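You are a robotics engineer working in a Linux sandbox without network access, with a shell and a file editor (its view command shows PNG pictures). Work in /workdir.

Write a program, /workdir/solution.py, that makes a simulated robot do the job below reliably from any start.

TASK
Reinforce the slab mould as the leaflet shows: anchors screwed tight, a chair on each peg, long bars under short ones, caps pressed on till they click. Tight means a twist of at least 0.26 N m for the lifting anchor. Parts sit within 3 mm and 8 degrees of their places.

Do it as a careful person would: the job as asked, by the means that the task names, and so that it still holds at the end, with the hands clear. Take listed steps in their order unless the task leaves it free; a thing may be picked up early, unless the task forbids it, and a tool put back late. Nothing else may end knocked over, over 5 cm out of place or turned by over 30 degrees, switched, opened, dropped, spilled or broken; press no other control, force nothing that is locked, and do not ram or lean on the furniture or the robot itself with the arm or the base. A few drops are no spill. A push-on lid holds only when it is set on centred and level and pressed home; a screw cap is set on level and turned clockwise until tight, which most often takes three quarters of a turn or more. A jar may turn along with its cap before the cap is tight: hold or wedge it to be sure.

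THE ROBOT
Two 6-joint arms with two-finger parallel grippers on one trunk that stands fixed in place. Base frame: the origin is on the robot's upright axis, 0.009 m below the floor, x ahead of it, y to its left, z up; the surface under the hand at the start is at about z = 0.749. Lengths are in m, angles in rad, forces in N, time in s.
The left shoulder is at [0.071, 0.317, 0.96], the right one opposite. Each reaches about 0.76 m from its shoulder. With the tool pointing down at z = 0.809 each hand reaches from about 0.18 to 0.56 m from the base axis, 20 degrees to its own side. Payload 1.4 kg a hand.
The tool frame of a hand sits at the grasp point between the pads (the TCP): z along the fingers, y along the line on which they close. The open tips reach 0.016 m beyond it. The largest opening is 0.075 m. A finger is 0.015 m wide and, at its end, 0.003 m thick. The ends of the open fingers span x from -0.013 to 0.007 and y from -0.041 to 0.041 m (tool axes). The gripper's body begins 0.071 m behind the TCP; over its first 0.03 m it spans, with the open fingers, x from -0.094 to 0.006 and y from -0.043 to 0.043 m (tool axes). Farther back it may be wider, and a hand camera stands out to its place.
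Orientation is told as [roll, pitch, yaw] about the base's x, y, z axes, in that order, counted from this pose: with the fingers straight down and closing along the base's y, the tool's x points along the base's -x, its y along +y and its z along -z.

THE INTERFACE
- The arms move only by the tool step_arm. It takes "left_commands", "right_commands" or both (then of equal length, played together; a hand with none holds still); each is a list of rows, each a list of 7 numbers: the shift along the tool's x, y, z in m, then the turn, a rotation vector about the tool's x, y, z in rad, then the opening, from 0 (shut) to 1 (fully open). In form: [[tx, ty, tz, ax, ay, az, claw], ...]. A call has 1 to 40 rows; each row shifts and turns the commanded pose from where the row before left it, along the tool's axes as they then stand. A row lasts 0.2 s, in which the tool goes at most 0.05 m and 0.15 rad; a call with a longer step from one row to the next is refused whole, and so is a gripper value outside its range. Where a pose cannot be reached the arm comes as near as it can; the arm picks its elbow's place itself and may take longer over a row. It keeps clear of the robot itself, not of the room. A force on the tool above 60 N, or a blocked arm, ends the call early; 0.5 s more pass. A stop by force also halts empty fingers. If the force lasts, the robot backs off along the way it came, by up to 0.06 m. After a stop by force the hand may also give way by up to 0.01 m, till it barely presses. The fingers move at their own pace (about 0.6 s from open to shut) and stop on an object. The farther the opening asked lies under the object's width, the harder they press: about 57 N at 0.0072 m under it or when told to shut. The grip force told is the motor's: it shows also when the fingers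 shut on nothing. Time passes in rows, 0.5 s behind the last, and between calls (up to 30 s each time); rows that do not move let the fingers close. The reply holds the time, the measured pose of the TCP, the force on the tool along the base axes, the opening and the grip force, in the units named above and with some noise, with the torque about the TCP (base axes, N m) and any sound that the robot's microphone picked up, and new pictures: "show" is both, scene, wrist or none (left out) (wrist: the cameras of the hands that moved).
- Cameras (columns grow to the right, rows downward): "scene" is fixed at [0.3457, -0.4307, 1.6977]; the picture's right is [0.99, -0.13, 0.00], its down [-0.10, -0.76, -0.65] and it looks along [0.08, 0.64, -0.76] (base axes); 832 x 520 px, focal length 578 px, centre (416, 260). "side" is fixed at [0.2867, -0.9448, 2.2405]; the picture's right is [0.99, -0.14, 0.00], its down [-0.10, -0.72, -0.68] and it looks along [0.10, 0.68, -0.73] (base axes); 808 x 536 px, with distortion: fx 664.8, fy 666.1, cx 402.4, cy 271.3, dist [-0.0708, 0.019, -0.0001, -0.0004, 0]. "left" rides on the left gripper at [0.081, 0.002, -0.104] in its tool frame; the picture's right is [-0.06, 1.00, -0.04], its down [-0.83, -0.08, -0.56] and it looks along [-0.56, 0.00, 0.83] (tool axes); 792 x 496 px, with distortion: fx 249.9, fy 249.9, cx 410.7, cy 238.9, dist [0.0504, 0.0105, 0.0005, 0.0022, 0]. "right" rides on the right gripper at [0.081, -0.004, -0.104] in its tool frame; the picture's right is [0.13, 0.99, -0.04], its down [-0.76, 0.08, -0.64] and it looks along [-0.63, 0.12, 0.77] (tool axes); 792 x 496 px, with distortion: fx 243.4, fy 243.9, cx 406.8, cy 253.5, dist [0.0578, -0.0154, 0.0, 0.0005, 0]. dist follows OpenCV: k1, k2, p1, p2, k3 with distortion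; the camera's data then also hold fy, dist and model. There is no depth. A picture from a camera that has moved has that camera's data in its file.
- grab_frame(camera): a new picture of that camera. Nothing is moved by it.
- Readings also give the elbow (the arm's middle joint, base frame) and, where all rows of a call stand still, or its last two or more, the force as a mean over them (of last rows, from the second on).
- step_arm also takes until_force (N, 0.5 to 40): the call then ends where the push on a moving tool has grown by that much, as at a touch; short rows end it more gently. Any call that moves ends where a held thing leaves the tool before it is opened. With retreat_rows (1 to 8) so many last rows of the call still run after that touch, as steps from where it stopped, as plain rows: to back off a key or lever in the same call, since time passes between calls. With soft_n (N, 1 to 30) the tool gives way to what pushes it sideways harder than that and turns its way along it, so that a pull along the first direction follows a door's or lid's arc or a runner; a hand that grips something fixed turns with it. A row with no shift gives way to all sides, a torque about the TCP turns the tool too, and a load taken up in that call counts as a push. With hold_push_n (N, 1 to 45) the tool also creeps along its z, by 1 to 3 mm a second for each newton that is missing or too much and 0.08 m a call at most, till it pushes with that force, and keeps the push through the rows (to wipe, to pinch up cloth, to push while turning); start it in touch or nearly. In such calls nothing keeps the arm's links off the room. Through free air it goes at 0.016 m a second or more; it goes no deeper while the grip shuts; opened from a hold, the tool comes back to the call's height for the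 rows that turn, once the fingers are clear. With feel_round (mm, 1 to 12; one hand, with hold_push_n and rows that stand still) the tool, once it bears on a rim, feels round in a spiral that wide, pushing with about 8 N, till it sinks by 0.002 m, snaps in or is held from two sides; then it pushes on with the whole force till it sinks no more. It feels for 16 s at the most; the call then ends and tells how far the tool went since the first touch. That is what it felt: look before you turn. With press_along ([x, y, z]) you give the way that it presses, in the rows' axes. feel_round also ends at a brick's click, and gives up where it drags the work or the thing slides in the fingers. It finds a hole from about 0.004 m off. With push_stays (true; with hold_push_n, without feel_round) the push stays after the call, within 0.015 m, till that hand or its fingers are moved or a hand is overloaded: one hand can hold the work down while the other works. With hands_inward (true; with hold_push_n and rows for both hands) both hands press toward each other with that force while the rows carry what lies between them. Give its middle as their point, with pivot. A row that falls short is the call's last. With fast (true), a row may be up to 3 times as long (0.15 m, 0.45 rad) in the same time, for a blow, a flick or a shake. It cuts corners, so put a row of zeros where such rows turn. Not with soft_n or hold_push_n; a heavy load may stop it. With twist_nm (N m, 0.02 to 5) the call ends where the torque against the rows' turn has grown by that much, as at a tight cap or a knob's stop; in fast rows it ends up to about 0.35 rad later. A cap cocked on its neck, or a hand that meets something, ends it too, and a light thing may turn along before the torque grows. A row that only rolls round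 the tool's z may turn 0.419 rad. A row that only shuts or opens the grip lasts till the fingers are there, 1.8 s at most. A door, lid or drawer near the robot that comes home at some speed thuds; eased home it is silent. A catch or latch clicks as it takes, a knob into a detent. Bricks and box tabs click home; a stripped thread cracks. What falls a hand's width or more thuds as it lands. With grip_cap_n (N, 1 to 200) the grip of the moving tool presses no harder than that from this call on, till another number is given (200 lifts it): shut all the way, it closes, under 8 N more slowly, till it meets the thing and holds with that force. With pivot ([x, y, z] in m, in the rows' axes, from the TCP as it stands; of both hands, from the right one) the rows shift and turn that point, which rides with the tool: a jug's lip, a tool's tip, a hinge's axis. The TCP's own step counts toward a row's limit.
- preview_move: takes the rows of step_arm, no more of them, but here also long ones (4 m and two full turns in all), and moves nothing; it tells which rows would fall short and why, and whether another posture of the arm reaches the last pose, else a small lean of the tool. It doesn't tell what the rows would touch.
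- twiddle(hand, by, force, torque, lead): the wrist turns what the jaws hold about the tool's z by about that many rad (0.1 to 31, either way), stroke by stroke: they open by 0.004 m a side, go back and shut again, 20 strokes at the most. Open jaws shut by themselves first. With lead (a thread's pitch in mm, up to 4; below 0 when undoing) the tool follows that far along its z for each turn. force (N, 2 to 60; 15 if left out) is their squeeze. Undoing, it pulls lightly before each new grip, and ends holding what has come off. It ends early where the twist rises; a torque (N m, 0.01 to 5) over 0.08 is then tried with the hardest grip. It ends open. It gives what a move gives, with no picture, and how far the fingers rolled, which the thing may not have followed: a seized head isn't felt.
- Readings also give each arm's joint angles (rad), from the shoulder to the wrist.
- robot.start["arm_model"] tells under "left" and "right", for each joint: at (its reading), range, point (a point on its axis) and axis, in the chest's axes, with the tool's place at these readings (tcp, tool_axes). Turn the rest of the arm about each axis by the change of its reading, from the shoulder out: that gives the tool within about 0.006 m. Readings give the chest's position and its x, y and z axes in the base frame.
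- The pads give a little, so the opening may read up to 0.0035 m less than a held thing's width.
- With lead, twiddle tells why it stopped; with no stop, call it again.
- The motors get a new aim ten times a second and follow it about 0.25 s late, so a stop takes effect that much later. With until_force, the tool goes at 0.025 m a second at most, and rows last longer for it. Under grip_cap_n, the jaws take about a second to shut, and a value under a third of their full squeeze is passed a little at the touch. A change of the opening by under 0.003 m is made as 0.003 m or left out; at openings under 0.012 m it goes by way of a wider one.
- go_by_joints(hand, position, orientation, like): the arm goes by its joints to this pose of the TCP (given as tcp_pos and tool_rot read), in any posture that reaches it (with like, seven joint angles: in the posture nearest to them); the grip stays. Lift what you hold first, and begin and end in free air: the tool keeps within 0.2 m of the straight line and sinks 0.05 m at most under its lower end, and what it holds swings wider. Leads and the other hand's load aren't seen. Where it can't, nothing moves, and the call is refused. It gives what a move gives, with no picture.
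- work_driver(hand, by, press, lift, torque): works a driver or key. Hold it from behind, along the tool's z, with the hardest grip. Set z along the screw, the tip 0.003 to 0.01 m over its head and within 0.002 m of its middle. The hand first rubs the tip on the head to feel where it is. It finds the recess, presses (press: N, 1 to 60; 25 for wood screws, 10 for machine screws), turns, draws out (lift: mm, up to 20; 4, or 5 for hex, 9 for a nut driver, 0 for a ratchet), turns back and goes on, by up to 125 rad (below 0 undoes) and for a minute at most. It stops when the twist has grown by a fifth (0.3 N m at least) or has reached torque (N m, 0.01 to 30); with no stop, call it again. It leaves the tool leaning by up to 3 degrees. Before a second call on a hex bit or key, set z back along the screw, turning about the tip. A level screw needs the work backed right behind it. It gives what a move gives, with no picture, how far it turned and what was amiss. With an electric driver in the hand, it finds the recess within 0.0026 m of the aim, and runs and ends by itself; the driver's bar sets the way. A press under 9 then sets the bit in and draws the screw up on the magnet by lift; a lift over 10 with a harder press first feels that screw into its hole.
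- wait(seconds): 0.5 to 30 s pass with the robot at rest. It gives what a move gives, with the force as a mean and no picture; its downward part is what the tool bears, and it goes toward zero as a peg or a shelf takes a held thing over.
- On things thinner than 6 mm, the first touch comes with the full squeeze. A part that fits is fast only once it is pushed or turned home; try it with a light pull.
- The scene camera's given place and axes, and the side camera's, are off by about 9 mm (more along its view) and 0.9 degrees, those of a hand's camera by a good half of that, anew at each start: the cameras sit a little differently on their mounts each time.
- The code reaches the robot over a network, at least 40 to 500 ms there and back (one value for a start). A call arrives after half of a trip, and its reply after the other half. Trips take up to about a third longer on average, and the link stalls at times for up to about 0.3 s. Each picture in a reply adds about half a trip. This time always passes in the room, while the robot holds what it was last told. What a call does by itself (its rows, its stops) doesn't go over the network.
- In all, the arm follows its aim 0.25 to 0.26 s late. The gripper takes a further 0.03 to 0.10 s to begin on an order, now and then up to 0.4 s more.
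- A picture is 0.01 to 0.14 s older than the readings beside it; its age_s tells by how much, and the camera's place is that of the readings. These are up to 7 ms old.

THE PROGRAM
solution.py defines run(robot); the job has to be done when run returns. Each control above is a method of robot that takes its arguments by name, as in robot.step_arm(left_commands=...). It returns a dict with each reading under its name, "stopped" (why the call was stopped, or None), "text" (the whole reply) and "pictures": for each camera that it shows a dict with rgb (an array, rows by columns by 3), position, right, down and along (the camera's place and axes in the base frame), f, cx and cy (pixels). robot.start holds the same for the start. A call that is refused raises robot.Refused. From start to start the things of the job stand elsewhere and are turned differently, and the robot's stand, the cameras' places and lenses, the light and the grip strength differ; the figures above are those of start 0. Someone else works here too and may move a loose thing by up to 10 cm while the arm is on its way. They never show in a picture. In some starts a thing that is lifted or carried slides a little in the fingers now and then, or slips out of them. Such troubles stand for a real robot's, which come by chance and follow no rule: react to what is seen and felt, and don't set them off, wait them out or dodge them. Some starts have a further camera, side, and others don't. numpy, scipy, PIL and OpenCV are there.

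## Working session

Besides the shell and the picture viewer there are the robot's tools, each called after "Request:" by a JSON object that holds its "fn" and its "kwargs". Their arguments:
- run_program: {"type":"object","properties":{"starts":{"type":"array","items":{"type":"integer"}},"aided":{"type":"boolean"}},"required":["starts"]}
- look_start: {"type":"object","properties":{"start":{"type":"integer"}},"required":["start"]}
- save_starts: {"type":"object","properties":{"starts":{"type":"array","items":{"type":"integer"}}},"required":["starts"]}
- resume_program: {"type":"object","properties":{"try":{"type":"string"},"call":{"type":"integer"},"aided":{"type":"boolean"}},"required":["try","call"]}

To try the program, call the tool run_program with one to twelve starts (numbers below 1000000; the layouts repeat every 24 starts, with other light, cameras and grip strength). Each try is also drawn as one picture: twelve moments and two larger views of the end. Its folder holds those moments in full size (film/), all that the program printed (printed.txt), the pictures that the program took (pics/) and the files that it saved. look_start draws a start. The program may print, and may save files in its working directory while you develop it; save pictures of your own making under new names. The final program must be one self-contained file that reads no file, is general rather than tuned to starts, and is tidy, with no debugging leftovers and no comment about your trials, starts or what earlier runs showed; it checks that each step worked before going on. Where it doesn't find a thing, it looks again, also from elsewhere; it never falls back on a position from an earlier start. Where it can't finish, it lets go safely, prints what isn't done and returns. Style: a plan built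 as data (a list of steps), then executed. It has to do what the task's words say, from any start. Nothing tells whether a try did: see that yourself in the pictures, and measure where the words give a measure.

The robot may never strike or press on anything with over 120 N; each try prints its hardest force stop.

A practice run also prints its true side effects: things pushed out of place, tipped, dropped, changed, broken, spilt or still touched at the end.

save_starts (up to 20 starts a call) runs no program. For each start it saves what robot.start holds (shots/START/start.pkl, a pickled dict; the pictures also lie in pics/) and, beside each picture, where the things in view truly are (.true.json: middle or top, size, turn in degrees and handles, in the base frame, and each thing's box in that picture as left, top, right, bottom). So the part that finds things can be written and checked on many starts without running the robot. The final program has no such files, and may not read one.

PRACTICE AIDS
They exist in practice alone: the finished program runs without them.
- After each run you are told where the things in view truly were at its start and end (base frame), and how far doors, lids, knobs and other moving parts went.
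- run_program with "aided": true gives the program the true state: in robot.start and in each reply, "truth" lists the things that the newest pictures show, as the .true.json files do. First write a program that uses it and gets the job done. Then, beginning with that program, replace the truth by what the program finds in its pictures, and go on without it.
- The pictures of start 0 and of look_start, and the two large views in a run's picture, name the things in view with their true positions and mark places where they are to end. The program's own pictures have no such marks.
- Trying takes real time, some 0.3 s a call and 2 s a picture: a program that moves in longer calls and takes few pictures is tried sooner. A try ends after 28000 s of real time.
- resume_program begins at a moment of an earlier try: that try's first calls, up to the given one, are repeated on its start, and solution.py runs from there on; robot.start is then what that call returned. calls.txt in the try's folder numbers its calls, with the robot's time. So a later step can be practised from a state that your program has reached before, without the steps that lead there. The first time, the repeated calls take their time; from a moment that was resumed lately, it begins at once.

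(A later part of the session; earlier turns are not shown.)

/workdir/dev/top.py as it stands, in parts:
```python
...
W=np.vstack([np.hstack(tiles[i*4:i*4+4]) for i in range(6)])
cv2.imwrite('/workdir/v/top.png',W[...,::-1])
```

```bash
mkdir -p /workdir/src; cd /workdir; cat > src/x_base.py <<'EOF'
import pickle, time
import numpy as np, cv2
from scipy.spatial.transform import Rotation as Rot
np.set_printoptions(precision=4, suppress=True, linewidth=160)
DOWN = np.diag([-1.0, 1.0, -1.0])
def rotm(v): return Rot.from_rotvec(v).as_matrix()
def rotv(R): return Rot.from_matrix(R).as_rotvec()
def pose_of(r, h):
    return np.array(r[h+'_tcp_pos'], float), Rot.from_euler('xyz', r[h+'_tool_rot']).as_matrix() @ DOWN
def aim(yaw, tilt=0.0, roll=0.0):
    return rotm([0, 0, yaw]) @ rotm([0, -tilt, 0]) @ rotm([0,0,roll]) @ DOWN
class X:
    def __init__(s, robot):
        s.robot = robot; s.r = robot.start; s.log = []
        s.cmd = {h: pose_of(s.r, h) for h in ('left', 'right')}
        s.claw = {h: 1.0 for h in s.cmd}
    def keep(s, r, tag=''):
        s.r = r; r = dict(r); r['tag'] = tag; r['cmd'] = dict(s.cmd)
        r['pictures'] = {k: dict(v, rgb=cv2.imencode('.png', v['rgb'])[1]) for k, v in (r.get('pictures') or {}).items()}
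        s.log.append(r); return s.r
    def rows(s, h, p, R, v=0.04, w=0.14):
        p0, R0 = s.cmd[h]; dv = rotv(R0.T @ R); p = np.asarray(p, float)
        n = int(max(1, np.ceil(np.linalg.norm(p-p0)/v), np.ceil(np.linalg.norm(dv)/w)))
        return [[*((R0 @ rotm(dv*i/n)).T @ (p-p0)/n), *(dv/n), s.claw[h]] for i in range(n)]
    def move(s, h, p, R, v=0.04, w=0.14, still=0, tag='', **k):
        rows = s.rows(h, p, R, v, w) + [[0]*6+[s.claw[h]]]*still
        s.cmd[h] = (np.asarray(p, float), R)
        r = s.keep(s.robot.step_arm(**{h+'_commands': [[float(x) for x in q] for q in rows]}, **k), tag)
        pm, Rm = pose_of(r, h)
        print(len(s.log)-1, tag, 't', r['t'], 'err', (pm-p)*1000, rotv(Rm @ R.T), 'F', r[h+'_wrist_force'], r['stopped'])
        return r
    def save(s): pickle.dump(s.log, open('log.pkl', 'wb'))
EOF
cat > src/x1.py <<'EOF'
def run(robot):
    x = X(robot)
    print([a for a in dir(robot) if not a.startswith('_')])
    try:
        h = 'left'
        r = x.move('right', [0.25, -0.45, 1.0], aim(-0.6))
        print(r['text']); print(r.keys())
        r = x.move(h, [0.40, 0.26, 0.95], aim(0), show='wrist')
        print(r['text']); print(r.get('truth'))
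        for i in range(3): x.move(h, *x.cmd[h], still=1)
        print(robot.preview_move(left_commands=[[0, 0, 0.01, 0, 0, 0, 1]]))
        print(robot.preview_move(left_commands=[[-0.3, 0, 0.01, 0, 0, 0, 1]]))
        for d in ([.001,0,0],)*5+([-.001,0,0],)*7+([0,.001,0],)*5+([0,-.001,0],)*7+([0,0,.001],)*5+([0,0,-.001],)*7:
            x.move(h, x.cmd[h][0]+d, x.cmd[h][1])
        for p, R in [([0.40, 0.26, 0.87], aim(0)), ([0.40, 0.26, 0.80], aim(0)), ([0.40, 0.26, 0.87], aim(1.2)), ([0.40, 0.26, 0.87], aim(-1.2)),
                     ([0.45, 0.26, 0.95], aim(0,-0.3)), ([0.50, 0.26, 0.90], aim(0, 0.5)), ([0.40, 0.55, 0.90], aim(0)), ([0.40, 0.55, 0.82], aim(0)), ([0.55, 0.3, 0.98], aim(0, 1.0)),([0.25, 0.45, 1.0], aim(0.6))]:
            r = x.move(h, p, R, still=1, show='wrist')
            print([t for t in r['truth'] if t['name'] not in ('bar chair','chair cap','short ribbed bar','long ribbed bar')])
        r = x.keep(robot.grab_frame(camera='scene')); print(r['text'], r.keys())
        h = 'right'
        for p, R in [([0.40, -0.12, 0.93], aim(0)), ([0.405, -0.136, 0.85], aim(0)), ([0.405, -0.136, 0.82], aim(0)), ([0.44, -0.136, 0.82], aim(0)), ([0.47, -0.136, 0.82], aim(0)), ([0.405, -0.10, 0.82], aim(1.0)), ([0.44, -0.249, 0.82], aim(0)), ([0.46, -0.249, 0.785], aim(0)), ([0.55, -0.2, 0.83], aim(0,0.4)), ([0.6, -0.2, 0.81], aim(0,0.6))]:
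            r = x.move(h, p, R, still=1, show='wrist')
            print([t for t in r['truth'] if t['name'] not in ('bar chair','chair cap','short ribbed bar','long ribbed bar')])
    finally:
        x.save()
EOF
cat src/x_base.py src/x1.py > solution.py
```

```text
(no output)
```

Request:
{"fn": "run_program", "kwargs": {"starts": [1], "aided": true}}

```text
start 1: the program ran to its end; ended at 72 s after 64 calls; force stops 0; side effects: none; picture: runs/004_start1/film.png
truly, at the start (base frame, m): bar chair middle [0.542, 0.02, 0.768], turned -26.0 degrees; bar chair middle [0.469, -0.065, 0.768], turned 179.0 degrees; bar chair middle [0.359, -0.091, 0.768], turned 178.0 degrees; bar chair middle [0.298, -0.002, 0.768], turned -59.0 degrees; bar chair middle [0.311, -0.154, 0.768], turned -140.0 degrees; bar chair middle [0.405, -0.136, 0.768], turned 137.0 degrees; short ribbed bar middle [0.438, 0.663, 0.765], turned -96.0 degrees; short ribbed bar middle [0.433, 0.622, 0.765], turned -96.0 degrees; short ribbed bar middle [0.428, 0.579, 0.765], turned -96.0 degrees; long ribbed bar middle [0.424, 0.54, 0.765], turned -96.0 degrees; long ribbed bar middle [0.419, 0.499, 0.765], turned -96.0 degrees; chair cap middle [0.424, 0.031, 0.752], turned -174.0 degrees; chair cap middle [0.64, -0.018, 0.752], turned 58.0 degrees; chair cap middle [0.409, -0.249, 0.752], turned 166.0 degrees; chair cap middle [0.185, 0.175, 0.752], turned 12.0 degrees; chair cap middle [0.206, -0.081, 0.752], turned 152.0 degrees
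truly, at the end (base frame, m): bar chair middle [0.542, 0.02, 0.768], turned -26.0 degrees; bar chair middle [0.469, -0.065, 0.768], turned 179.0 degrees; bar chair middle [0.359, -0.091, 0.768], turned 178.0 degrees; bar chair middle [0.298, -0.002, 0.768], turned -59.0 degrees; bar chair middle [0.311, -0.154, 0.768], turned -140.0 degrees; bar chair middle [0.405, -0.136, 0.768], turned 137.0 degrees; short ribbed bar middle [0.438, 0.663, 0.765], turned -96.0 degrees; short ribbed bar middle [0.433, 0.622, 0.765], turned -96.0 degrees; short ribbed bar middle [0.428, 0.579, 0.765], turned -96.0 degrees; long ribbed bar middle [0.424, 0.539, 0.765], turned -97.0 degrees; long ribbed bar middle [0.419, 0.498, 0.765], turned -97.0 degrees; chair cap middle [0.424, 0.031, 0.752], turned -174.0 degrees; chair cap middle [0.64, -0.018, 0.752], turned 58.0 degrees; chair cap middle [0.409, -0.249, 0.752], turned 166.0 degrees; chair cap middle [0.185, 0.175, 0.752], turned 12.0 degrees; chair cap middle [0.206, -0.081, 0.752], turned 152.0 degrees
] F [-1.5, 0.8, -0.1] None
32  t 28.0 err [-1.7  1.3 -6.4] [-0.002  0.017 -0.004] F [-0.6, 0.9, -1.1] None
33  t 28.8 err [-1.9  1.2 -7. ] [-0.002  0.017 -0.004] F [-0.4, 0.6, -3.1] None
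34  t 29.6 err [-1.2  1.2 -5.1] [-0.002  0.016 -0.004] F [0.0, 0.6, -1.1] None
35  t 30.3 err [-1.   1.3 -4.3] [-0.002  0.014 -0.004] F [1.1, -0.5, -0.6] None
36  t 31.1 err [-0.9  1.  -3.3] [-0.002  0.014 -0.004] F [1.8, 0.1, 0.6] None
37  t 31.9 err [-0.5  0.9 -2.3] [-0.001  0.012 -0.003] F [1.8, -0.4, 1.4] None
38  t 32.6 err [-0.5  0.9 -1.3] [-0.001  0.012 -0.003] F [2.1, -0.7, 0.5] None
39  t 33.4 err [ 0.3  0.8 -0.6] [-0.004  0.009 -0.003] F [3.9, -1.7, 1.2] None
40  t 34.1 err [ 0.5  0.8 -0.7] [-0.004  0.009 -0.003] F [2.8, 0.4, 0.6] None
41  t 35.3 err [ 2.6 -0.6  5.2] [-0.005 -0.014 -0.   ] F [0.6, -0.5, 0.8] None
[]
42  t 36.5 err [ 3.7 -0.8  6.1] [-0.005 -0.016 -0.002] F [1.1, 0.4, 1.4] None
[]
43  t 39.1 err [ 2.6 -1.1 -3.4] [-0.0007 -0.0019 -0.013 ] F [2.3, 0.0, -0.6] None
[]
44  t 43.5 err [-1.   1.9 -2.5] [0.0036 0.01   0.011 ] F [2.9, 0.7, -0.6] None
[]
45  t 45.3 err [-20.   -1.2 -27.4] [-0.0682 -0.1062 -0.4501] F [-6.2, 0.0, -1.1] None
[]
46  t 47.3 err [-20.  -25.5 -29.1] [-0.058  -0.0855 -0.4471] F [3.4, -0.7, 0.0] None
[]
47  t 49.5 err [112.5 -27.5 -41.3] [-0.0667 -0.1401 -0.4328] F [-3.2, -1.3, 0.2] None
[]
48  t 50.9 err [121.9 -28.8 -31.3] [-0.0584 -0.1512 -0.439 ] F [0.1, 0.6, 1.5] None
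[]
49  t 53.5 err [-18.8 -57.5 -21. ] [-0.0684 -0.1165 -0.4466] F [3.0, 0.6, -0.1] None
[]
50  t 56.1 err [ 73.7  54.4 -63.1] [-0.0648 -0.1303 -0.4384] F [-1.2, -0.7, -1.1] None
[]
taken dict_keys(['stopped', 'text', 'taken', 'truth', 'pictures'])
52  t 59.0 err [ 1.2 -3.3  1.9] [ 0.007 -0.006 -0.002] F [-2.4, -1.6, -1.9] None
[]
53  t 60.5 err [0.8 2.5 6. ] [ 0.009  -0.012  -0.0049] F [0.7, 0.4, 1.6] None
[]
54  t 61.5 err [0.8 2.9 4.2] [ 0.007 -0.009 -0.006] F [0.1, -0.1, 0.8] None
[]
55  t 62.5 err [-1.9  2.1  2.3] [ 0.007 -0.009 -0.006] F [-4.9, -2.1, 0.0] None
[]
56  t 63.5 err [0.1 2.9 3.2] [ 0.007 -0.009 -0.006] F [-7.3, -1.5, -0.5] None
[]
57  t 65.9 err [-1.6 -2.7 -6.8] [-0.0069  0.0188 -0.0101] F [3.5, 1.1, -0.8] None
[]
58  t 68.3 err [-2.2  1.5 -6.5] [-0.0031  0.014   0.012 ] F [3.9, 0.7, -0.6] None
[]
59  t 69.5 err [-1.9  2.7  2.5] [-0.003 -0.004  0.01 ] F [-1.8, -0.5, 1.2] None
[]
60  t 70.9 err [ -6.4  -3.6 -13. ] [-0.0039  0.039   0.0095] F [0.1, -0.5, -1.2] None
[]
61  t 72.1 err [4.  1.  8.6] [ 0.0131 -0.0131 -0.0029] F [-0.5, -0.7, 1.6] None
[]
```

```bash
cd /workdir/runs/004_start1; ls . pics | head -80; head -c 9000 printed.txt | cut -c1-700 | head -100; head -5 calls.txt
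```

```text
.:
calls.txt
film
film.png
log.pkl
pics
printed.txt
solution.py

pics:
000_left.json
000_left.png
000_right.json
000_right.png
000_scene.json
000_scene.png
000_side.json
000_side.png
002_left.json
002_left.png
050_left.json
050_left.png
051_left.json
051_left.png
052_left.json
052_left.png
054_left.json
054_left.png
055_left.json
055_left.png
057_left.json
057_left.png
058_left.json
058_left.png
059_left.json
059_left.png
061_left.json
061_left.png
062_left.json
062_left.png
064_scene.json
064_scene.png
065_right.json
065_right.png
066_right.json
066_right.png
067_right.json
067_right.png
069_right.json
069_right.png
070_right.json
070_right.png
071_right.json
071_right.png
072_right.json
072_right.png
074_right.json
074_right.png
075_right.json
075_right.png
076_right.json
076_right.png
['Refused', 'start']
0  t 2.6 err [-0.9  0.9  1. ] [-0.0058  0.004  -0.002 ] F [-0.4, 2.1, -2.1] None
t: 2.6
left_tcp_pos: [0.2835, 0.1752, 0.9958]
left_tool_rot: [-0.007, 0.0, -0.002]
left_wrist_force: [-1.2, -0.5, -0.8]
left_wrist_torque: [0.01, -0.01, 0.0]
left_finger_gap: 0.0751
left_grasp_force: 0.2
left_joint angles: [0.433, 0.086, 0.0, 1.672, 1.381, 1.564, 0.431]
left_elbow: [0.099, 0.2821, 1.223]
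right_tcp_pos: [0.2491, -0.4491, 1.001]
right_tool_rot: [-0.007, 0.0, -0.602]
right_wrist_force: [-0.4, 2.1, -2.1]
right_wrist_torque: [-0.06, 0.02, -0.04]
right_finger_gap: 0.0751
right_grasp_force: 0.2
right_joint angles: [-0.654, 0.051, 0.0, 1.691, 1.4, 1.578, -0.051]
right_elbow: [0.086, -0.3199, 1.2239]
right joints allow a turn about the tool's z of: [2.269, -2.094]
chest position: [-0.0002, -0.0, 0.9601]
chest axes: [[1.0, 0.0, 0.0], [0.0, 1.0, 0.0], [0.0, 0.0, 1.0]]
dict_keys(['stopped', 'text', 't', 'left_tcp_pos', 'left_tool_rot', 'left_wrist_force', 'left_wrist_torque', 'left_finger_gap', 'left_grasp_force', 'left_joint angles', 'left_elbow', 'right_tcp_pos', 'right_tool_rot', 'right_wrist_force', 'right_wrist_torque', 'right_finger_gap', 'right_grasp_force', 'right_joint angles', 'right_elbow', "right joints allow a turn about the tool's z of", 'chest position', 'chest axes', 'truth', 'pictures'])
1  t 3.9 err [-4.1 -1.8  0.1] [-0.004  0.005  0.002] F [-5.1, 1.6, -1.9] None
t: 3.9
left_tcp_pos: [0.3959, 0.2582, 0.9501]
left_tool_rot: [-0.004, 0.005, 0.002]
left_wrist_force: [-5.1, 1.6, -1.9]
left_wrist_torque: [-0.03, 0.02, 0.07]
left_finger_gap: 0.0751
left_grasp_force: 0.0
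left_joint angles: [0.108, 0.435, 0.0, 1.412, 1.3, 1.567, 0.11]
left_elbow: [0.191, 0.2859, 1.1989]
right_tcp_pos: [0.2494, -0.4496, 1.0005]
right_tool_rot: [-0.009, 0.0, -0.602]
right_wrist_force: [-1.3, 1.6, -1.4]
right_wrist_torque: [-0.04, 0.02, -0.03]
right_finger_gap: 0.0751
right_grasp_force: 0.1
right_joint angles: [-0.654, 0.052, 0.0, 1.691, 1.398, 1.58, -0.052]
right_elbow: [0.0869, -0.32, 1.224]
left joints allow a turn about the tool's z of: [2.269, -1.92]
chest position: [-0.0002, -0.0, 0.9601]
chest axes: [[1.0, 0.0, 0.0], [0.0, 1.0, 0.0], [0.0, 0.0, 1.0]]
[{'name': 'bar chair', 'centre': [0.542, 0.02, 0.768], 'size': [0.042, 0.042, 0.048], 'yaw': -26.0, 'tilt': 0, 'foot_top_z': [0.743, 0.792]}, {'name': 'bar chair', 'centre': [0.469, -0.065, 0.768], 'size': [0.042, 0.042, 0.048], 'yaw': 179.0, 'tilt': 0, 'foot_top_z': [0.743, 0.792]}, {'name': 'bar chair', 'centre': [0.359, -0.091, 0.768], 'size': [0.042, 0.042, 0.048], 'yaw': 178.0, 'tilt': 0, 'foot_top_z': [0.743, 0.792]}, {'name': 'bar chair', 'centre': [0.298, -0.002, 0.768], 'size': [0.042, 0.042, 0.048], 'yaw': -59.0, 'tilt': 0, 'foot_top_z': [0.743, 0.792]}, {'name': 'bar chair', 'centre': [0.311, -0.154, 0.768], 'size': [0.042, 0.042, 0.048], 'yaw': -140.0, 'tilt': 0, 'foot_top_z': [0
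2  t 5.0 err [-2.9 -1.9  0.9] [-0.004  0.002  0.003] F [-3.9, -0.3, -0.3] None
3  t 5.9 err [-2.9 -1.9  0.9] [-0.004  0.002  0.003] F [-2.7, -1.2, -0.3] None
4  t 6.9 err [-2.9 -1.9  0.9] [-0.004  0.002  0.003] F [-3.7, 0.0, -1.5] None
{'stopped': None, 'text': 'every row is in reach', 'every row is in reach': '', 'truth': [{'name': 'bar chair', 'centre': [0.542, 0.02, 0.768], 'size': [0.042, 0.042, 0.048], 'yaw': -26.0, 'tilt': 0, 'foot_top_z': [0.743, 0.792]}, {'name': 'bar chair', 'centre': [0.469, -0.065, 0.768], 'size': [0.042, 0.042, 0.048], 'yaw': 179.0, 'tilt': 0, 'foot_top_z': [0.743, 0.792]}, {'name': 'bar chair', 'centre': [0.359, -0.091, 0.768], 'size': [0.042, 0.042, 0.048], 'yaw': 178.0, 'tilt': 0, 'foot_top_z': [0.743, 0.792]}, {'name': 'bar chair', 'centre': [0.298, -0.002, 0.768], 'size': [0.042, 0.042, 0.048], 'yaw': -59.0, 'tilt': 0, 'foot_top_z': [0.743, 0.792]}, {'name': 'bar chair', 'centre': [0.311, 
{'stopped': None, 'text': 'left hand would fall short: row 1 (row 1: joint 4 at its end (1 is at the shoulder); short by 0.222 m and 0.0 rad; no clear posture reaches the last pose from here)', 'left hand would fall short': 'row 1 (row 1: joint 4 at its end (1 is at the shoulder); short by 0.222 m and 0.0 rad; no clear posture reaches the last pose from here)', 'truth': [{'name': 'bar chair', 'centre': [0.542, 0.02, 0.768], 'size': [0.042, 0.042, 0.048], 'yaw': -26.0, 'tilt': 0, 'foot_top_z': [0.743, 0.792]}, {'name': 'bar chair', 'centre': [0.469, -0.065, 0.768], 'size': [0.042, 0.042, 0.048], 'yaw': 179.0, 'tilt': 0, 'foot_top_z': [0.743, 0.792]}, {'name': 'bar chair', 'centre': [0.359, -0
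1 2.6 s step_arm
2 3.9 s step_arm
3 5.0 s step_arm
4 5.9 s step_arm
5 6.9 s step_arm
```

```bash
cd /workdir/runs/004_start1; grep -E "^[0-9]+ " printed.txt | sed -n 6,42p | cut -c1-100; cat > /workdir/dev/mont.py <<'EOF'
import sys,cv2,numpy as np
out=sys.argv[1]; cols=int(sys.argv[2]); sc=float(sys.argv[3]); fs=sys.argv[4:]
crop=None
if ',' in fs[0]: crop=[int(v) for v in fs[0].split(',')]; fs=fs[1:]
T=[]
for f in fs:
    im=cv2.imread(f)
    if crop: im=im[crop[1]:crop[3],crop[0]:crop[2]]
    im=cv2.resize(im,None,fx=sc,fy=sc,interpolation=cv2.INTER_CUBIC if sc>1 else cv2.INTER_AREA)
    cv2.putText(im,f.split('/')[-1][:-4],(3,14),0,0.5,(0,255,255),1); T.append(im)
H=max(t.shape[0] for t in T);W=max(t.shape[1] for t in T)
M=np.zeros((H*((len(T)+cols-1)//cols),W*cols,3),np.uint8)
for i,t in enumerate(T): M[i//cols*H:i//cols*H+t.shape[0],i%cols*W:i%cols*W+t.shape[1]]=t
cv2.imwrite('/workdir/v/'+out+'.png',M); print(M.shape)
EOF
cd pics; python3 /workdir/dev/mont.py a 2 1 002_left.png 050_left.png 051_left.png 052_left.png 065_right.png 067_right.png
```

```text
5  t 7.7 err [-1.4 -2.   1.2] [-0.003 -0.002  0.004] F [-3.5, -0.6, -1.1] None
6  t 8.4 err [-2.4 -2.   1.2] [-0.003 -0.002  0.004] F [-3.7, -0.1, -1.4] None
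7  t 9.2 err [-1.1 -2.2  1.4] [-0.005 -0.005  0.003] F [-2.4, -0.2, -1.6] None
8  t 10.0 err [-0.7 -2.3  1.4] [-0.005 -0.005  0.002] F [-3.9, -0.4, -0.8] None
9  t 10.7 err [-1.2 -2.4  1.5] [-0.005 -0.007  0.002] F [-3.7, -0.4, -1.3] None
10  t 11.5 err [-0.1 -2.4  1.4] [-0.005 -0.007  0.002] F [-1.3, 0.5, -1.0] None
11  t 12.2 err [ 1.  -2.4  1.4] [-0.005 -0.009  0.002] F [0.2, 0.2, 0.8] None
12  t 13.0 err [ 1.  -2.1  0.8] [-0.004 -0.005  0.002] F [1.4, -0.1, 0.8] None
13  t 13.7 err [ 1.6 -2.1  0.6] [-0.004 -0.003  0.002] F [2.6, -0.2, 0.6] None
14  t 14.5 err [ 2.3 -2.2  0.1] [-0.003 -0.     0.002] F [1.9, -0.9, 0.7] None
15  t 15.2 err [ 1.  -2.2 -1.6] [-0.003  0.007  0.   ] F [5.7, -1.3, 1.2] None
16  t 16.0 err [ 0.5 -1.7 -3. ] [-0.002  0.012  0.001] F [3.7, -1.5, 1.0] None
17  t 16.7 err [ 0.  -2.2 -3.1] [-0.002  0.014  0.002] F [4.3, -0.4, 0.5] None
18  t 17.5 err [ 0.  -3.2 -3.1] [-0.002  0.014  0.002] F [3.7, -0.9, 1.2] None
19  t 18.2 err [ 0.  -2.4 -3.2] [-0.002  0.014  0.002] F [4.1, -1.0, 0.8] None
20  t 19.0 err [ 0.3 -2.6 -3. ] [-0.002  0.014  0.002] F [6.5, -1.5, 2.1] None
21  t 19.8 err [-0.2 -2.2 -3.1] [-0.002  0.014  0.002] F [2.8, -1.0, 0.4] None
22  t 20.5 err [-0.6 -1.3 -3.1] [-0.002  0.014  0.002] F [0.7, 0.4, -0.6] None
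23  t 21.3 err [-0.6 -0.7 -3.1] [-0.002  0.014  0.002] F [1.6, 0.2, 0.0] None
24  t 22.0 err [-0.6 -0.3 -3. ] [-0.002  0.014  0.   ] F [1.4, -0.6, 0.2] None
25  t 22.8 err [-0.7  0.2 -2.9] [-0.002  0.014 -0.002] F [2.9, -1.6, 1.0] None
26  t 23.5 err [-0.8  0.9 -2.9] [-0.002  0.014 -0.002] F [3.5, -0.1, 0.3] None
27  t 24.3 err [-0.8  1.5 -3. ] [-0.002  0.014 -0.004] F [2.9, 1.1, -0.1] None
28  t 25.0 err [-1.3  1.3 -2.8] [-0.002  0.014 -0.004] F [3.1, 0.7, 0.9] None
29  t 25.8 err [-1.5  1.3 -3.8] [-0.002  0.016 -0.004] F [-0.1, 0.4, -1.0] None
30  t 26.5 err [-1.4  1.4 -4.6] [-0.002  0.014 -0.004] F [3.9, 0.2, -0.7] None
31  t 27.3 err [-1.7  1.4 -5.6] [-0.002  0.016 -0.004] F [-1.5, 0.8, -0.1] None
32  t 28.0 err [-1.7  1.3 -6.4] [-0.002  0.017 -0.004] F [-0.6, 0.9, -1.1] None
33  t 28.8 err [-1.9  1.2 -7. ] [-0.002  0.017 -0.004] F [-0.4, 0.6, -3.1] None
34  t 29.6 err [-1.2  1.2 -5.1] [-0.002  0.016 -0.004] F [0.0, 0.6, -1.1] None
35  t 30.3 err [-1.   1.3 -4.3] [-0.002  0.014 -0.004] F [1.1, -0.5, -0.6] None
36  t 31.1 err [-0.9  1.  -3.3] [-0.002  0.014 -0.004] F [1.8, 0.1, 0.6] None
37  t 31.9 err [-0.5  0.9 -2.3] [-0.001  0.012 -0.003] F [1.8, -0.4, 1.4] None
38  t 32.6 err [-0.5  0.9 -1.3] [-0.001  0.012 -0.003] F [2.1, -0.7, 0.5] None
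39  t 33.4 err [ 0.3  0.8 -0.6] [-0.004  0.009 -0.003] F [3.9, -1.7, 1.2] None
40  t 34.1 err [ 0.5  0.8 -0.7] [-0.004  0.009 -0.003] F [2.8, 0.4, 0.6] None
41  t 35.3 err [ 2.6 -0.6  5.2] [-0.005 -0.014 -0.   ] F [0.6, -0.5, 0.8] None
(1488, 1584, 3)
```

View /workdir/v/a.png

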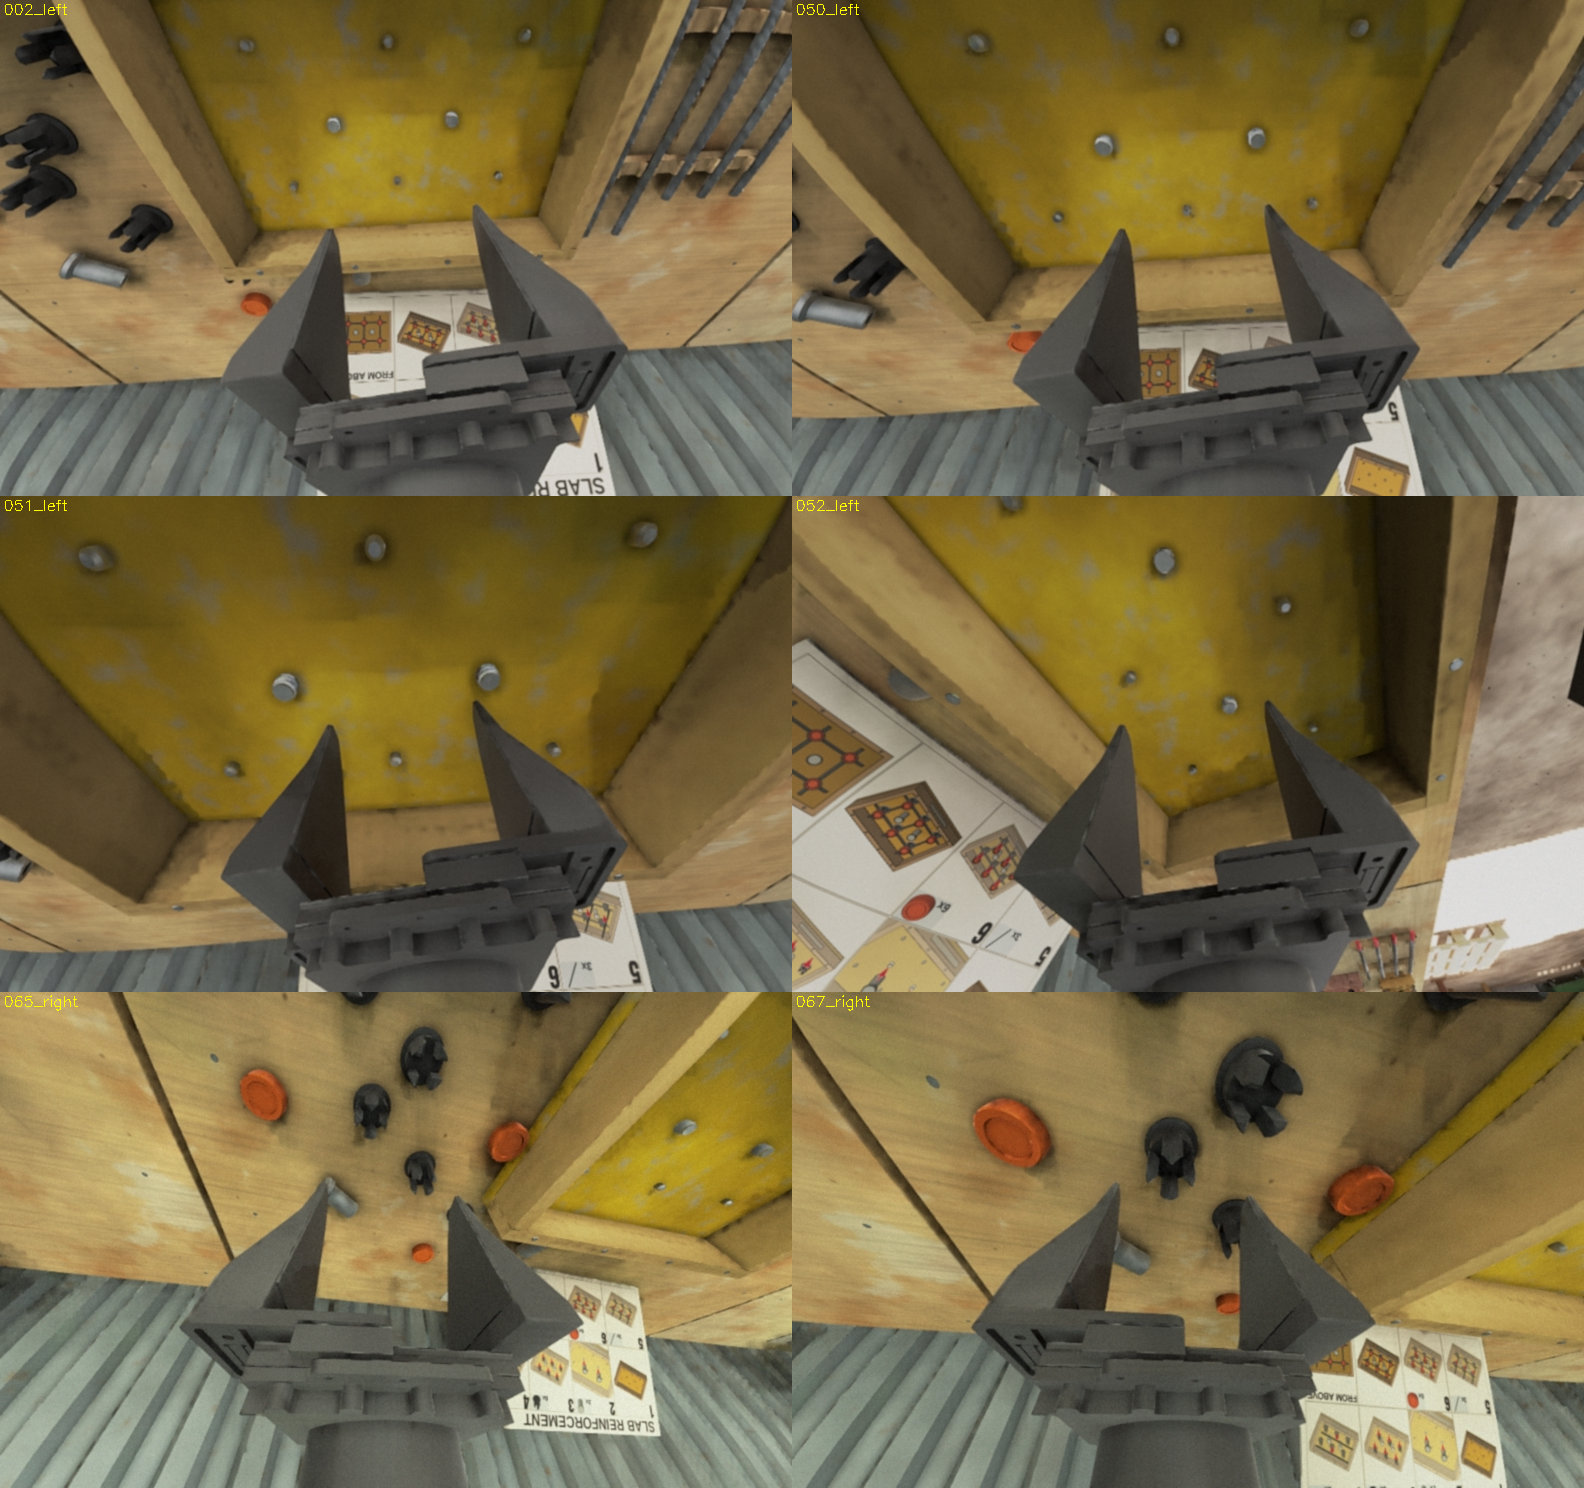

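```bash
cd /workdir/runs/004_start1/pics; python3 /workdir/dev/mont.py a 2 1 069_right.png 070_right.png 071_right.png 074_right.png 076_right.png 059_left.png
python3 - <<'EOF'
import cv2,numpy as np
im=cv2.imread('/workdir/v/a.png'); im=(255*(im/255.)**0.6).astype(np.uint8); cv2.imwrite('/workdir/v/a.png',im)
EOF
```

```text
(1488, 1584, 3)
```

View /workdir/v/a.png

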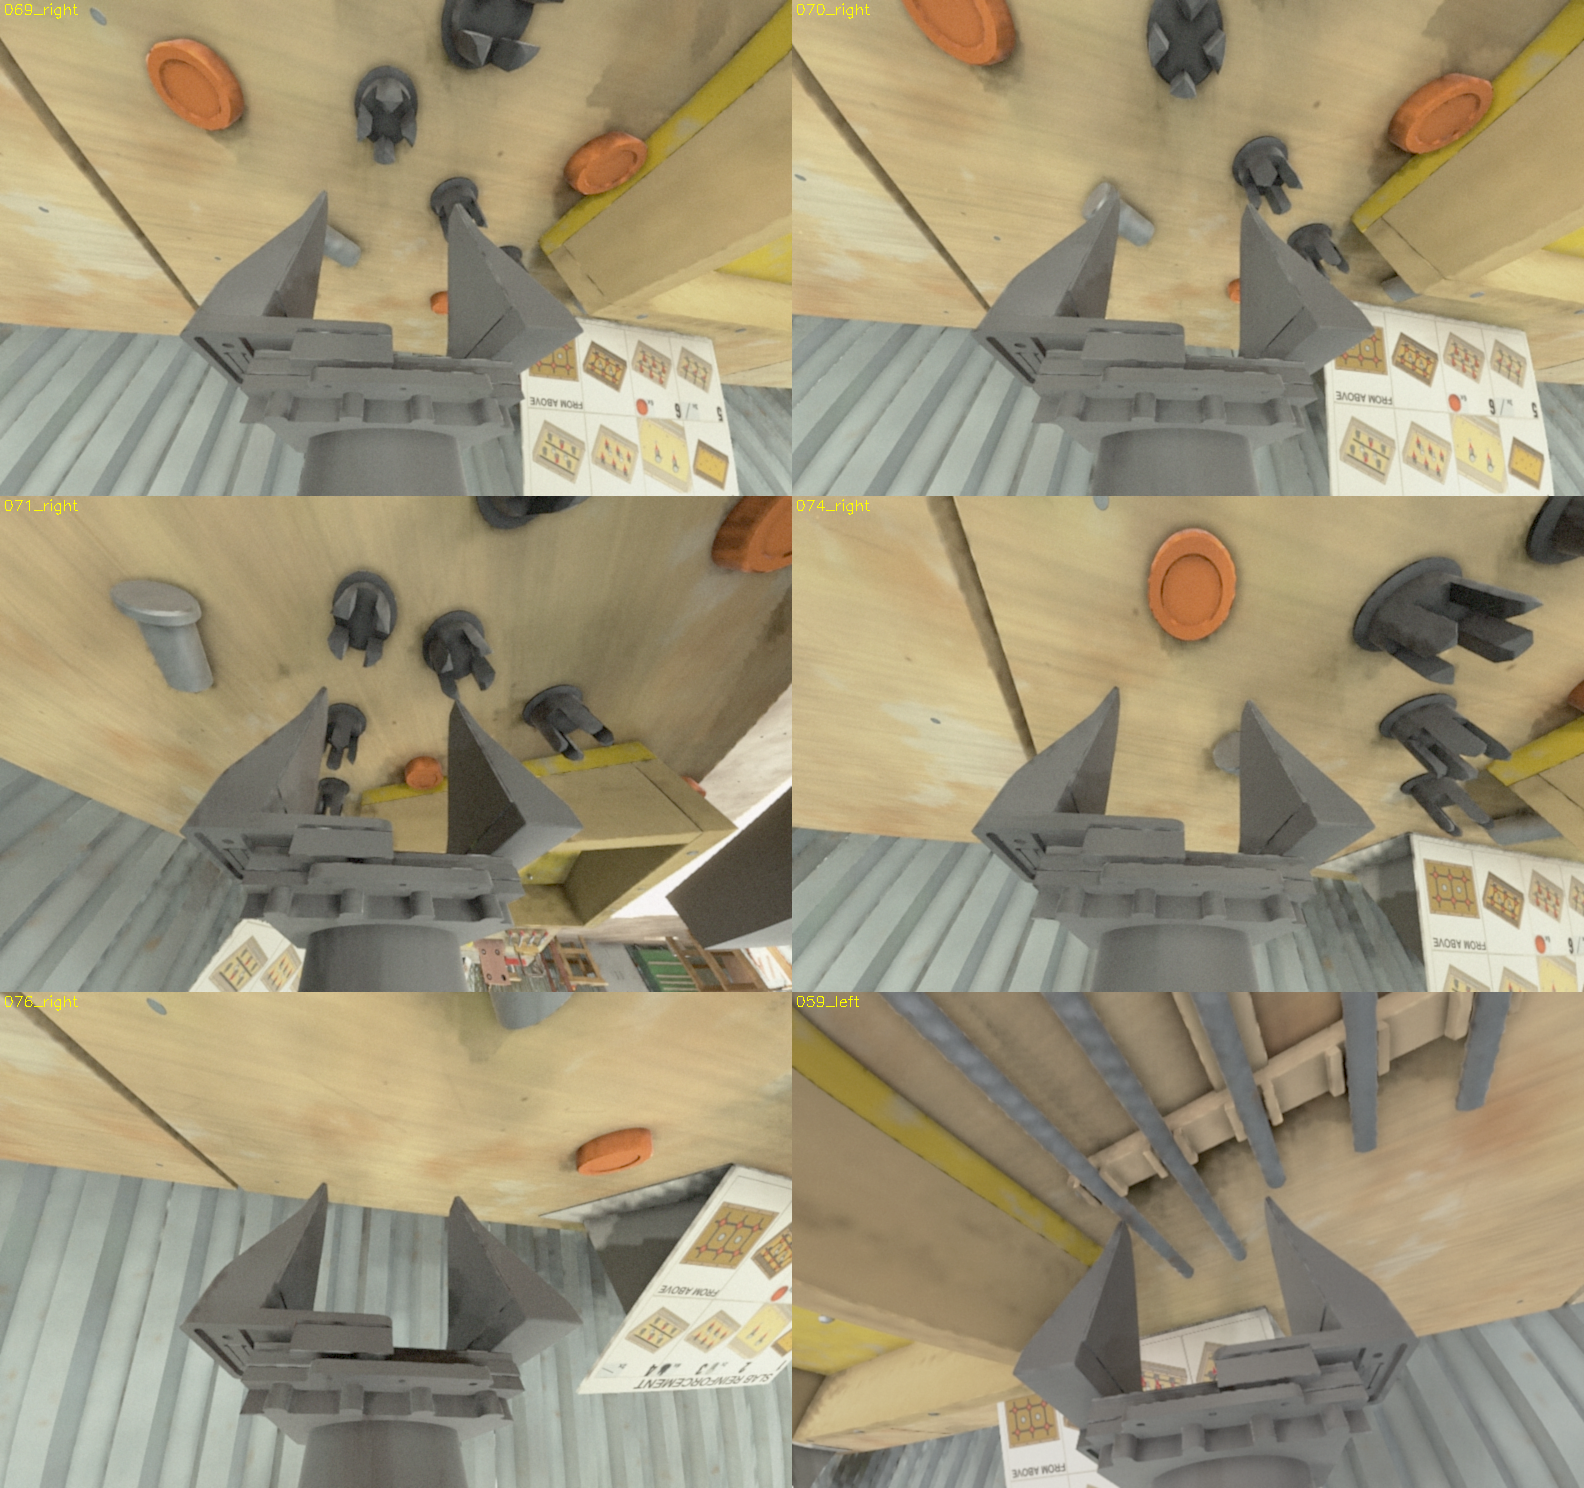

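```bash
cd /workdir; cat >> src/x_base.py <<'EOF'
SH = {'left': np.array([0.06, 0.3, 0.96]), 'right': np.array([0.06, -0.3, 0.96])}
LO = np.array([-2.5, -1.536, 0.24, -1.536, -1.536, -2.059]); HI = np.array([2.5, 2.059, 3.054, 1.536, 1.536, 2.059])
R0 = np.array([[0, 0, 1.], [0, 1, 0], [-1, 0, 0]])
L1, L2, BEND = 0.264, np.hypot(0.245, 0.06), np.arctan2(0.06, 0.245)
def Rz(a): return rotm([0, 0, a])
def Ry(a): return rotm([0, a, 0])
def Rx(a): return rotm([a, 0, 0])
def fk(h, q):
    A = Rz(q[0]); p = SH[h] + A @ [0.02, 0, 0]
    A = A @ Ry(q[1]); p = p + A @ [0, 0, L1]
    A = A @ Ry(q[2]-np.pi/2); p = p + A @ [0.245, 0, 0.06]
    A = A @ Ry(q[3]); p = p + A @ [0.074, 0, 0]
    A = A @ Rz(q[4]) @ Rx(q[5]) @ R0
    return p + A @ [0.044, 0, 0.1664], A
def ik(h, p, R):
    W = p - R @ [0.044, 0, 0.1664] - SH[h]; a = np.arctan2(W[1], W[0])
    M = Rz(-a) @ R @ R0.T
    b = np.arcsin(M[1, 0]); P = np.arctan2(-M[2, 0], M[0, 0]); c = np.arctan2(-M[1, 2], M[1, 1])
    u = np.hypot(W[0], W[1]) - 0.02 - 0.074*np.cos(P); v = W[2] + 0.074*np.sin(P)
    ce = (u*u+v*v-L1*L1-L2*L2)/(2*L1*L2)
    if abs(ce) > 1: return None
    e = np.arccos(ce); q2 = np.arctan2(u, v) - np.arctan2(L2*np.sin(e), L1+L2*ce)
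    return np.array([a, q2, e+BEND, P-q2-e-BEND+np.pi/2, b, c])
def ok(q, m=0.08): return q is not None and np.all(q > LO+m) and np.all(q < HI-m) and q[2] > 0.5
def jmove(x, h, q, **k):
    q0 = ik(h, *x.cmd[h]); n = int(np.ceil(np.abs(q-q0).sum()/0.12))+1
    rows = []
    for i in range(1, n+1):
        p, R = fk(h, q0+(q-q0)*i/n)
        if i < n:
            rows += x.rows(h, p, R); x.cmd[h] = (p, R)
    for i in range(0, len(rows), 40):
        r = x.robot.step_arm(**{h+'_commands': [[float(v) for v in w] for w in rows[i:i+40]]})
        if r['stopped'] or 'short' in r['text']: print('!!', r['text'])
    return x.move(h, p, R, **k)
EOF
cat > src/x2.py <<'EOF'
def views(h, c, n, rng, q0):
    out = []
    pts = np.array([[0,0,.02],[.1,0,-.1],[-.1,.07,-.07],[-.1,-.07,-.07],[0,.07,-.05],[0,-.07,-.05]])
    def clear(q):
        p, R = fk(h, q); P = pts @ R.T + p
        return P[:, 2].min() > 0.865 and P[:, 0].max() < 0.60 and P[:, 0].min() > 0.17
    while len(out) < n:
        R = aim(rng.uniform(-2, 2), rng.uniform(-0.7, 0.5)) @ rotm([rng.normal()*0.2, 0, 0])
        d = rng.uniform(0.2, 0.38); look = R @ [-0.2, 0, 0.98]
        p = c + [rng.normal()*.04, rng.normal()*.05, 0] - look*d - R @ [0.081, 0, -0.104]
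        q = ik(h, p, R)
        if ok(q) and np.abs(q-q0).max() < 1.3 and all(clear(q0+(q-q0)*t) for t in np.linspace(0.3, 1, 8)):
            out.append(q); q0 = q
    return out
def run(robot):
    x = X(robot); rng = np.random.default_rng(1)
    b = [t for t in robot.start['truth'] if 'ribbed' in t['name']]
    u = np.array(b[4]['centre'])-b[0]['centre']; u /= np.linalg.norm(u)
    c = np.array(b[4]['centre']) + u*0.27
    try:
        for h, o, sg in (('left', 'right', -1), ('right', 'left', 1)):
            jmove(x, o, np.array([sg*1.0, -0.1, 1.6, 1.3, 0, 0]))
            q0 = np.array([sg*0.4, 0.3, 1.4, 1.3, 0, 0]); jmove(x, h, q0)
            for i, q in enumerate(views(h, c, 22, rng, q0)):
                x.claw[h] = [1, 0.5, 0.15, 0][i % 4] if i > 12 else 1
                jmove(x, h, q, still=2, show='wrist')
        jmove(x, 'right', np.array([-1.0, -0.1, 1.6, 1.3, 0, 0]), show='scene')
    finally:
        x.save()
    print('.\n'*10+' '*2500)
EOF
cat src/x_base.py src/x2.py > solution.py; python3 -c "
from solution import *
q=np.array([.3,.4,1.2,.5,-.4,.7]); print(ik('left',*fk('left',q)))
print(ik('right',np.array([0.3938, -0.3031, 0.8843]),Rot.from_euler('xyz',[-0.007, 0.012, 0.002]).as_matrix()@DOWN))
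import time;t=time.time()
print(np.array(views('right',np.array([.39,.23,.76]),22,np.random.default_rng(1),np.array([0.4, 0.3, 1.4, 1.3, 0, 0])))[:5],time.time()-t)
"
```

```text
[ 0.3  0.4  1.2  0.5 -0.4  0.7]
[-0.0049  0.4668  1.632   1.0548 -0.0071 -0.0069]
[[ 0.8976  0.6532  0.9684  1.0917  0.2232 -0.6795]
 [ 0.9783  0.944   0.7896  1.1279  0.3209 -0.6202]
 [ 0.833   0.567   1.3831  0.6611  0.3067  0.1209]
 [ 0.9684  0.3231  1.37    1.031   0.0758 -0.5816]
 [ 1.0747  0.7562  0.8901  1.0542 -0.1235  0.484 ]] 0.07200789451599121
```

Request:
{"fn": "run_program", "kwargs": {"starts": [6,10,5], "aided": true}}

```text
start 6: the program ran to its end; ended at 274 s after 98 calls; force stops 0; side effects: none; picture: runs/005_start6/film.png
truly, at the start (base frame, m): bar chair middle [0.359, -0.312, 0.757], turned 60.0 degrees; bar chair middle [0.615, -0.14, 0.757], turned 66.0 degrees; bar chair middle [0.425, -0.363, 0.757], turned 71.0 degrees; bar chair middle [0.692, -0.142, 0.757], turned -22.0 degrees; bar chair middle [0.38, -0.205, 0.757], turned 130.0 degrees; bar chair middle [0.542, -0.258, 0.757], turned 10.0 degrees; short ribbed bar middle [0.484, 0.566, 0.754], turned -95.0 degrees; short ribbed bar middle [0.481, 0.528, 0.754], turned -95.0 degrees; short ribbed bar middle [0.478, 0.489, 0.754], turned -95.0 degrees; long ribbed bar middle [0.474, 0.45, 0.754], turned -95.0 degrees; long ribbed bar middle [0.471, 0.41, 0.754], turned -95.0 degrees; chair cap middle [0.495, -0.09, 0.742], turned 93.0 degrees; chair cap middle [0.311, -0.034, 0.742], turned 176.0 degrees; chair cap middle [0.434, -0.115, 0.742], turned 11.0 degrees; chair cap middle [0.364, -0.077, 0.742], turned -125.0 degrees; chair cap middle [0.272, 0.272, 0.742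], turned 133.0 degrees
truly, at the end (base frame, m): bar chair middle [0.359, -0.312, 0.757], turned 60.0 degrees; bar chair middle [0.615, -0.14, 0.757], turned 66.0 degrees; bar chair middle [0.425, -0.363, 0.757], turned 71.0 degrees; bar chair middle [0.692, -0.142, 0.757], turned -22.0 degrees; bar chair middle [0.38, -0.205, 0.757], turned 130.0 degrees; bar chair middle [0.542, -0.258, 0.757], turned 10.0 degrees; short ribbed bar middle [0.484, 0.566, 0.754], turned -95.0 degrees; short ribbed bar middle [0.481, 0.528, 0.754], turned -95.0 degrees; short ribbed bar middle [0.478, 0.489, 0.754], turned -95.0 degrees; long ribbed bar middle [0.474, 0.45, 0.754], turned -95.0 degrees; long ribbed bar middle [0.471, 0.41, 0.754], turned -95.0 degrees; chair cap middle [0.495, -0.09, 0.742], turned 93.0 degrees; chair cap middle [0.311, -0.034, 0.742], turned 176.0 degrees; chair cap middle [0.434, -0.115, 0.742], turned 11.0 degrees; chair cap middle [0.364, -0.077, 0.742], turned -125.0 degrees; chair cap middle [0.272, 0.272, 0.742], turned 133.0 degrees

start 10: the program ran to its end; ended at 295 s after 99 calls; force stops 0; side effects: none; picture: runs/005_start10/film.png
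truly, at the start (base frame, m): bar chair middle [0.587, -0.092, 0.761], turned -123.0 degrees; bar chair middle [0.691, -0.235, 0.761], turned -152.0 degrees; bar chair middle [0.534, -0.18, 0.761], turned 110.0 degrees; bar chair middle [0.51, -0.402, 0.761], turned -21.0 degrees; bar chair middle [0.268, -0.155, 0.761], turned 79.0 degrees; bar chair middle [0.64, -0.372, 0.761], turned -77.0 degrees; short ribbed bar middle [0.402, 0.482, 0.758], turned -90.0 degrees; short ribbed bar middle [0.402, 0.443, 0.758], turned -90.0 degrees; short ribbed bar middle [0.402, 0.404, 0.758], turned -90.0 degrees; long ribbed bar middle [0.402, 0.364, 0.758], turned -90.0 degrees; long ribbed bar middle [0.402, 0.325, 0.758], turned -90.0 degrees; chair cap middle [0.211, -0.036, 0.746], turned -106.0 degrees; chair cap middle [0.565, -0.012, 0.746], turned -86.0 degrees; chair cap middle [0.21, -0.143, 0.746], turned 177.0 degrees; chair cap middle [0.404, -0.193, 0.746], turned -13.0 degrees; chair cap middle [0.34, -0.181, 0.746], turned -121.0 degrees
truly, at the end (base frame, m): bar chair middle [0.587, -0.092, 0.761], turned -123.0 degrees; bar chair middle [0.691, -0.235, 0.761], turned -152.0 degrees; bar chair middle [0.534, -0.18, 0.761], turned 110.0 degrees; bar chair middle [0.51, -0.402, 0.761], turned -21.0 degrees; bar chair middle [0.268, -0.155, 0.761], turned 79.0 degrees; bar chair middle [0.64, -0.372, 0.761], turned -77.0 degrees; short ribbed bar middle [0.402, 0.482, 0.758], turned -90.0 degrees; short ribbed bar middle [0.402, 0.443, 0.758], turned -90.0 degrees; short ribbed bar middle [0.402, 0.404, 0.758], turned -90.0 degrees; long ribbed bar middle [0.402, 0.364, 0.758], turned -90.0 degrees; long ribbed bar middle [0.402, 0.325, 0.758],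 turned -90.0 degrees; chair cap middle [0.211, -0.036, 0.746], turned -106.0 degrees; chair cap middle [0.565, -0.012, 0.746], turned -86.0 degrees; chair cap middle [0.21, -0.143, 0.746], turned 177.0 degrees; chair cap middle [0.404, -0.193, 0.746], turned -13.0 degrees; chair cap middle [0.34, -0.181, 0.746], turned -121.0 degrees

start 5: the program ran to its end; ended at 260 s after 99 calls; force stops 0; side effects: none; picture: runs/005_start5/film.png
truly, at the start (base frame, m): bar chair middle [0.581, 0.042, 0.762], turned 20.0 degrees; bar chair middle [0.628, -0.013, 0.762], turned 41.0 degrees; bar chair middle [0.45, -0.507, 0.762], turned 90.0 degrees; bar chair middle [0.249, -0.306, 0.762], turned 108.0 degrees; bar chair middle [0.606, -0.281, 0.762], turned 0.0 degrees; bar chair middle [0.274, -0.382, 0.762], turned 56.0 degrees; short ribbed bar middle [0.368, 0.406, 0.759], turned -85.0 degrees; short ribbed bar middle [0.371, 0.364, 0.759], turned -85.0 degrees; short ribbed bar middle [0.375, 0.323, 0.759], turned -85.0 degrees; long ribbed bar middle [0.378, 0.282, 0.759], turned -85.0 degrees; long ribbed bar middle [0.381, 0.24, 0.759], turned -85.0 degrees; chair cap middle [0.662, -0.41, 0.746], turned -95.0 degrees; chair cap middle [0.414, -0.231, 0.746], turned 122.0 degrees; chair cap middle [0.394, -0.37, 0.746], turned -102.0 degrees; chair cap middle [0.619, -0.161, 0.746], turned 163.0 degrees; chair cap middle [0.438, -0.333, 0.746], turned 77.0 degrees
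truly, at the end (base frame, m): bar chair middle [0.581, 0.042, 0.762], turned 20.0 degrees; bar chair middle [0.628, -0.013, 0.762], turned 41.0 degrees; bar chair middle [0.45, -0.507, 0.762], turned 90.0 degrees; bar chair middle [0.249, -0.306, 0.762], turned 108.0 degrees; bar chair middle [0.606, -0.281, 0.762], turned 0.0 degrees; bar chair middle [0.274, -0.382, 0.762], turned 56.0 degrees; short ribbed bar middle [0.368, 0.406, 0.759], turned -85.0 degrees; short ribbed bar middle [0.371, 0.364, 0.759], turned -85.0 degrees; short ribbed bar middle [0.375, 0.323, 0.759], turned -85.0 degrees; long ribbed bar middle [0.378, 0.282, 0.759], turned -85.0 degrees; long ribbed bar middle [0.381, 0.24, 0.759], turned -85.0 degrees; chair cap middle [0.662, -0.41, 0.746], turned -95.0 degrees; chair cap middle [0.414, -0.231, 0.746], turned 122.0 degrees; chair cap middle [0.394, -0.37, 0.746], turned -102.0 degrees; chair cap middle [0.619, -0.161, 0.746], turned 163.0 degrees; chair cap middle [0.438, -0.333, 0.746], turned 77.0 degrees
```

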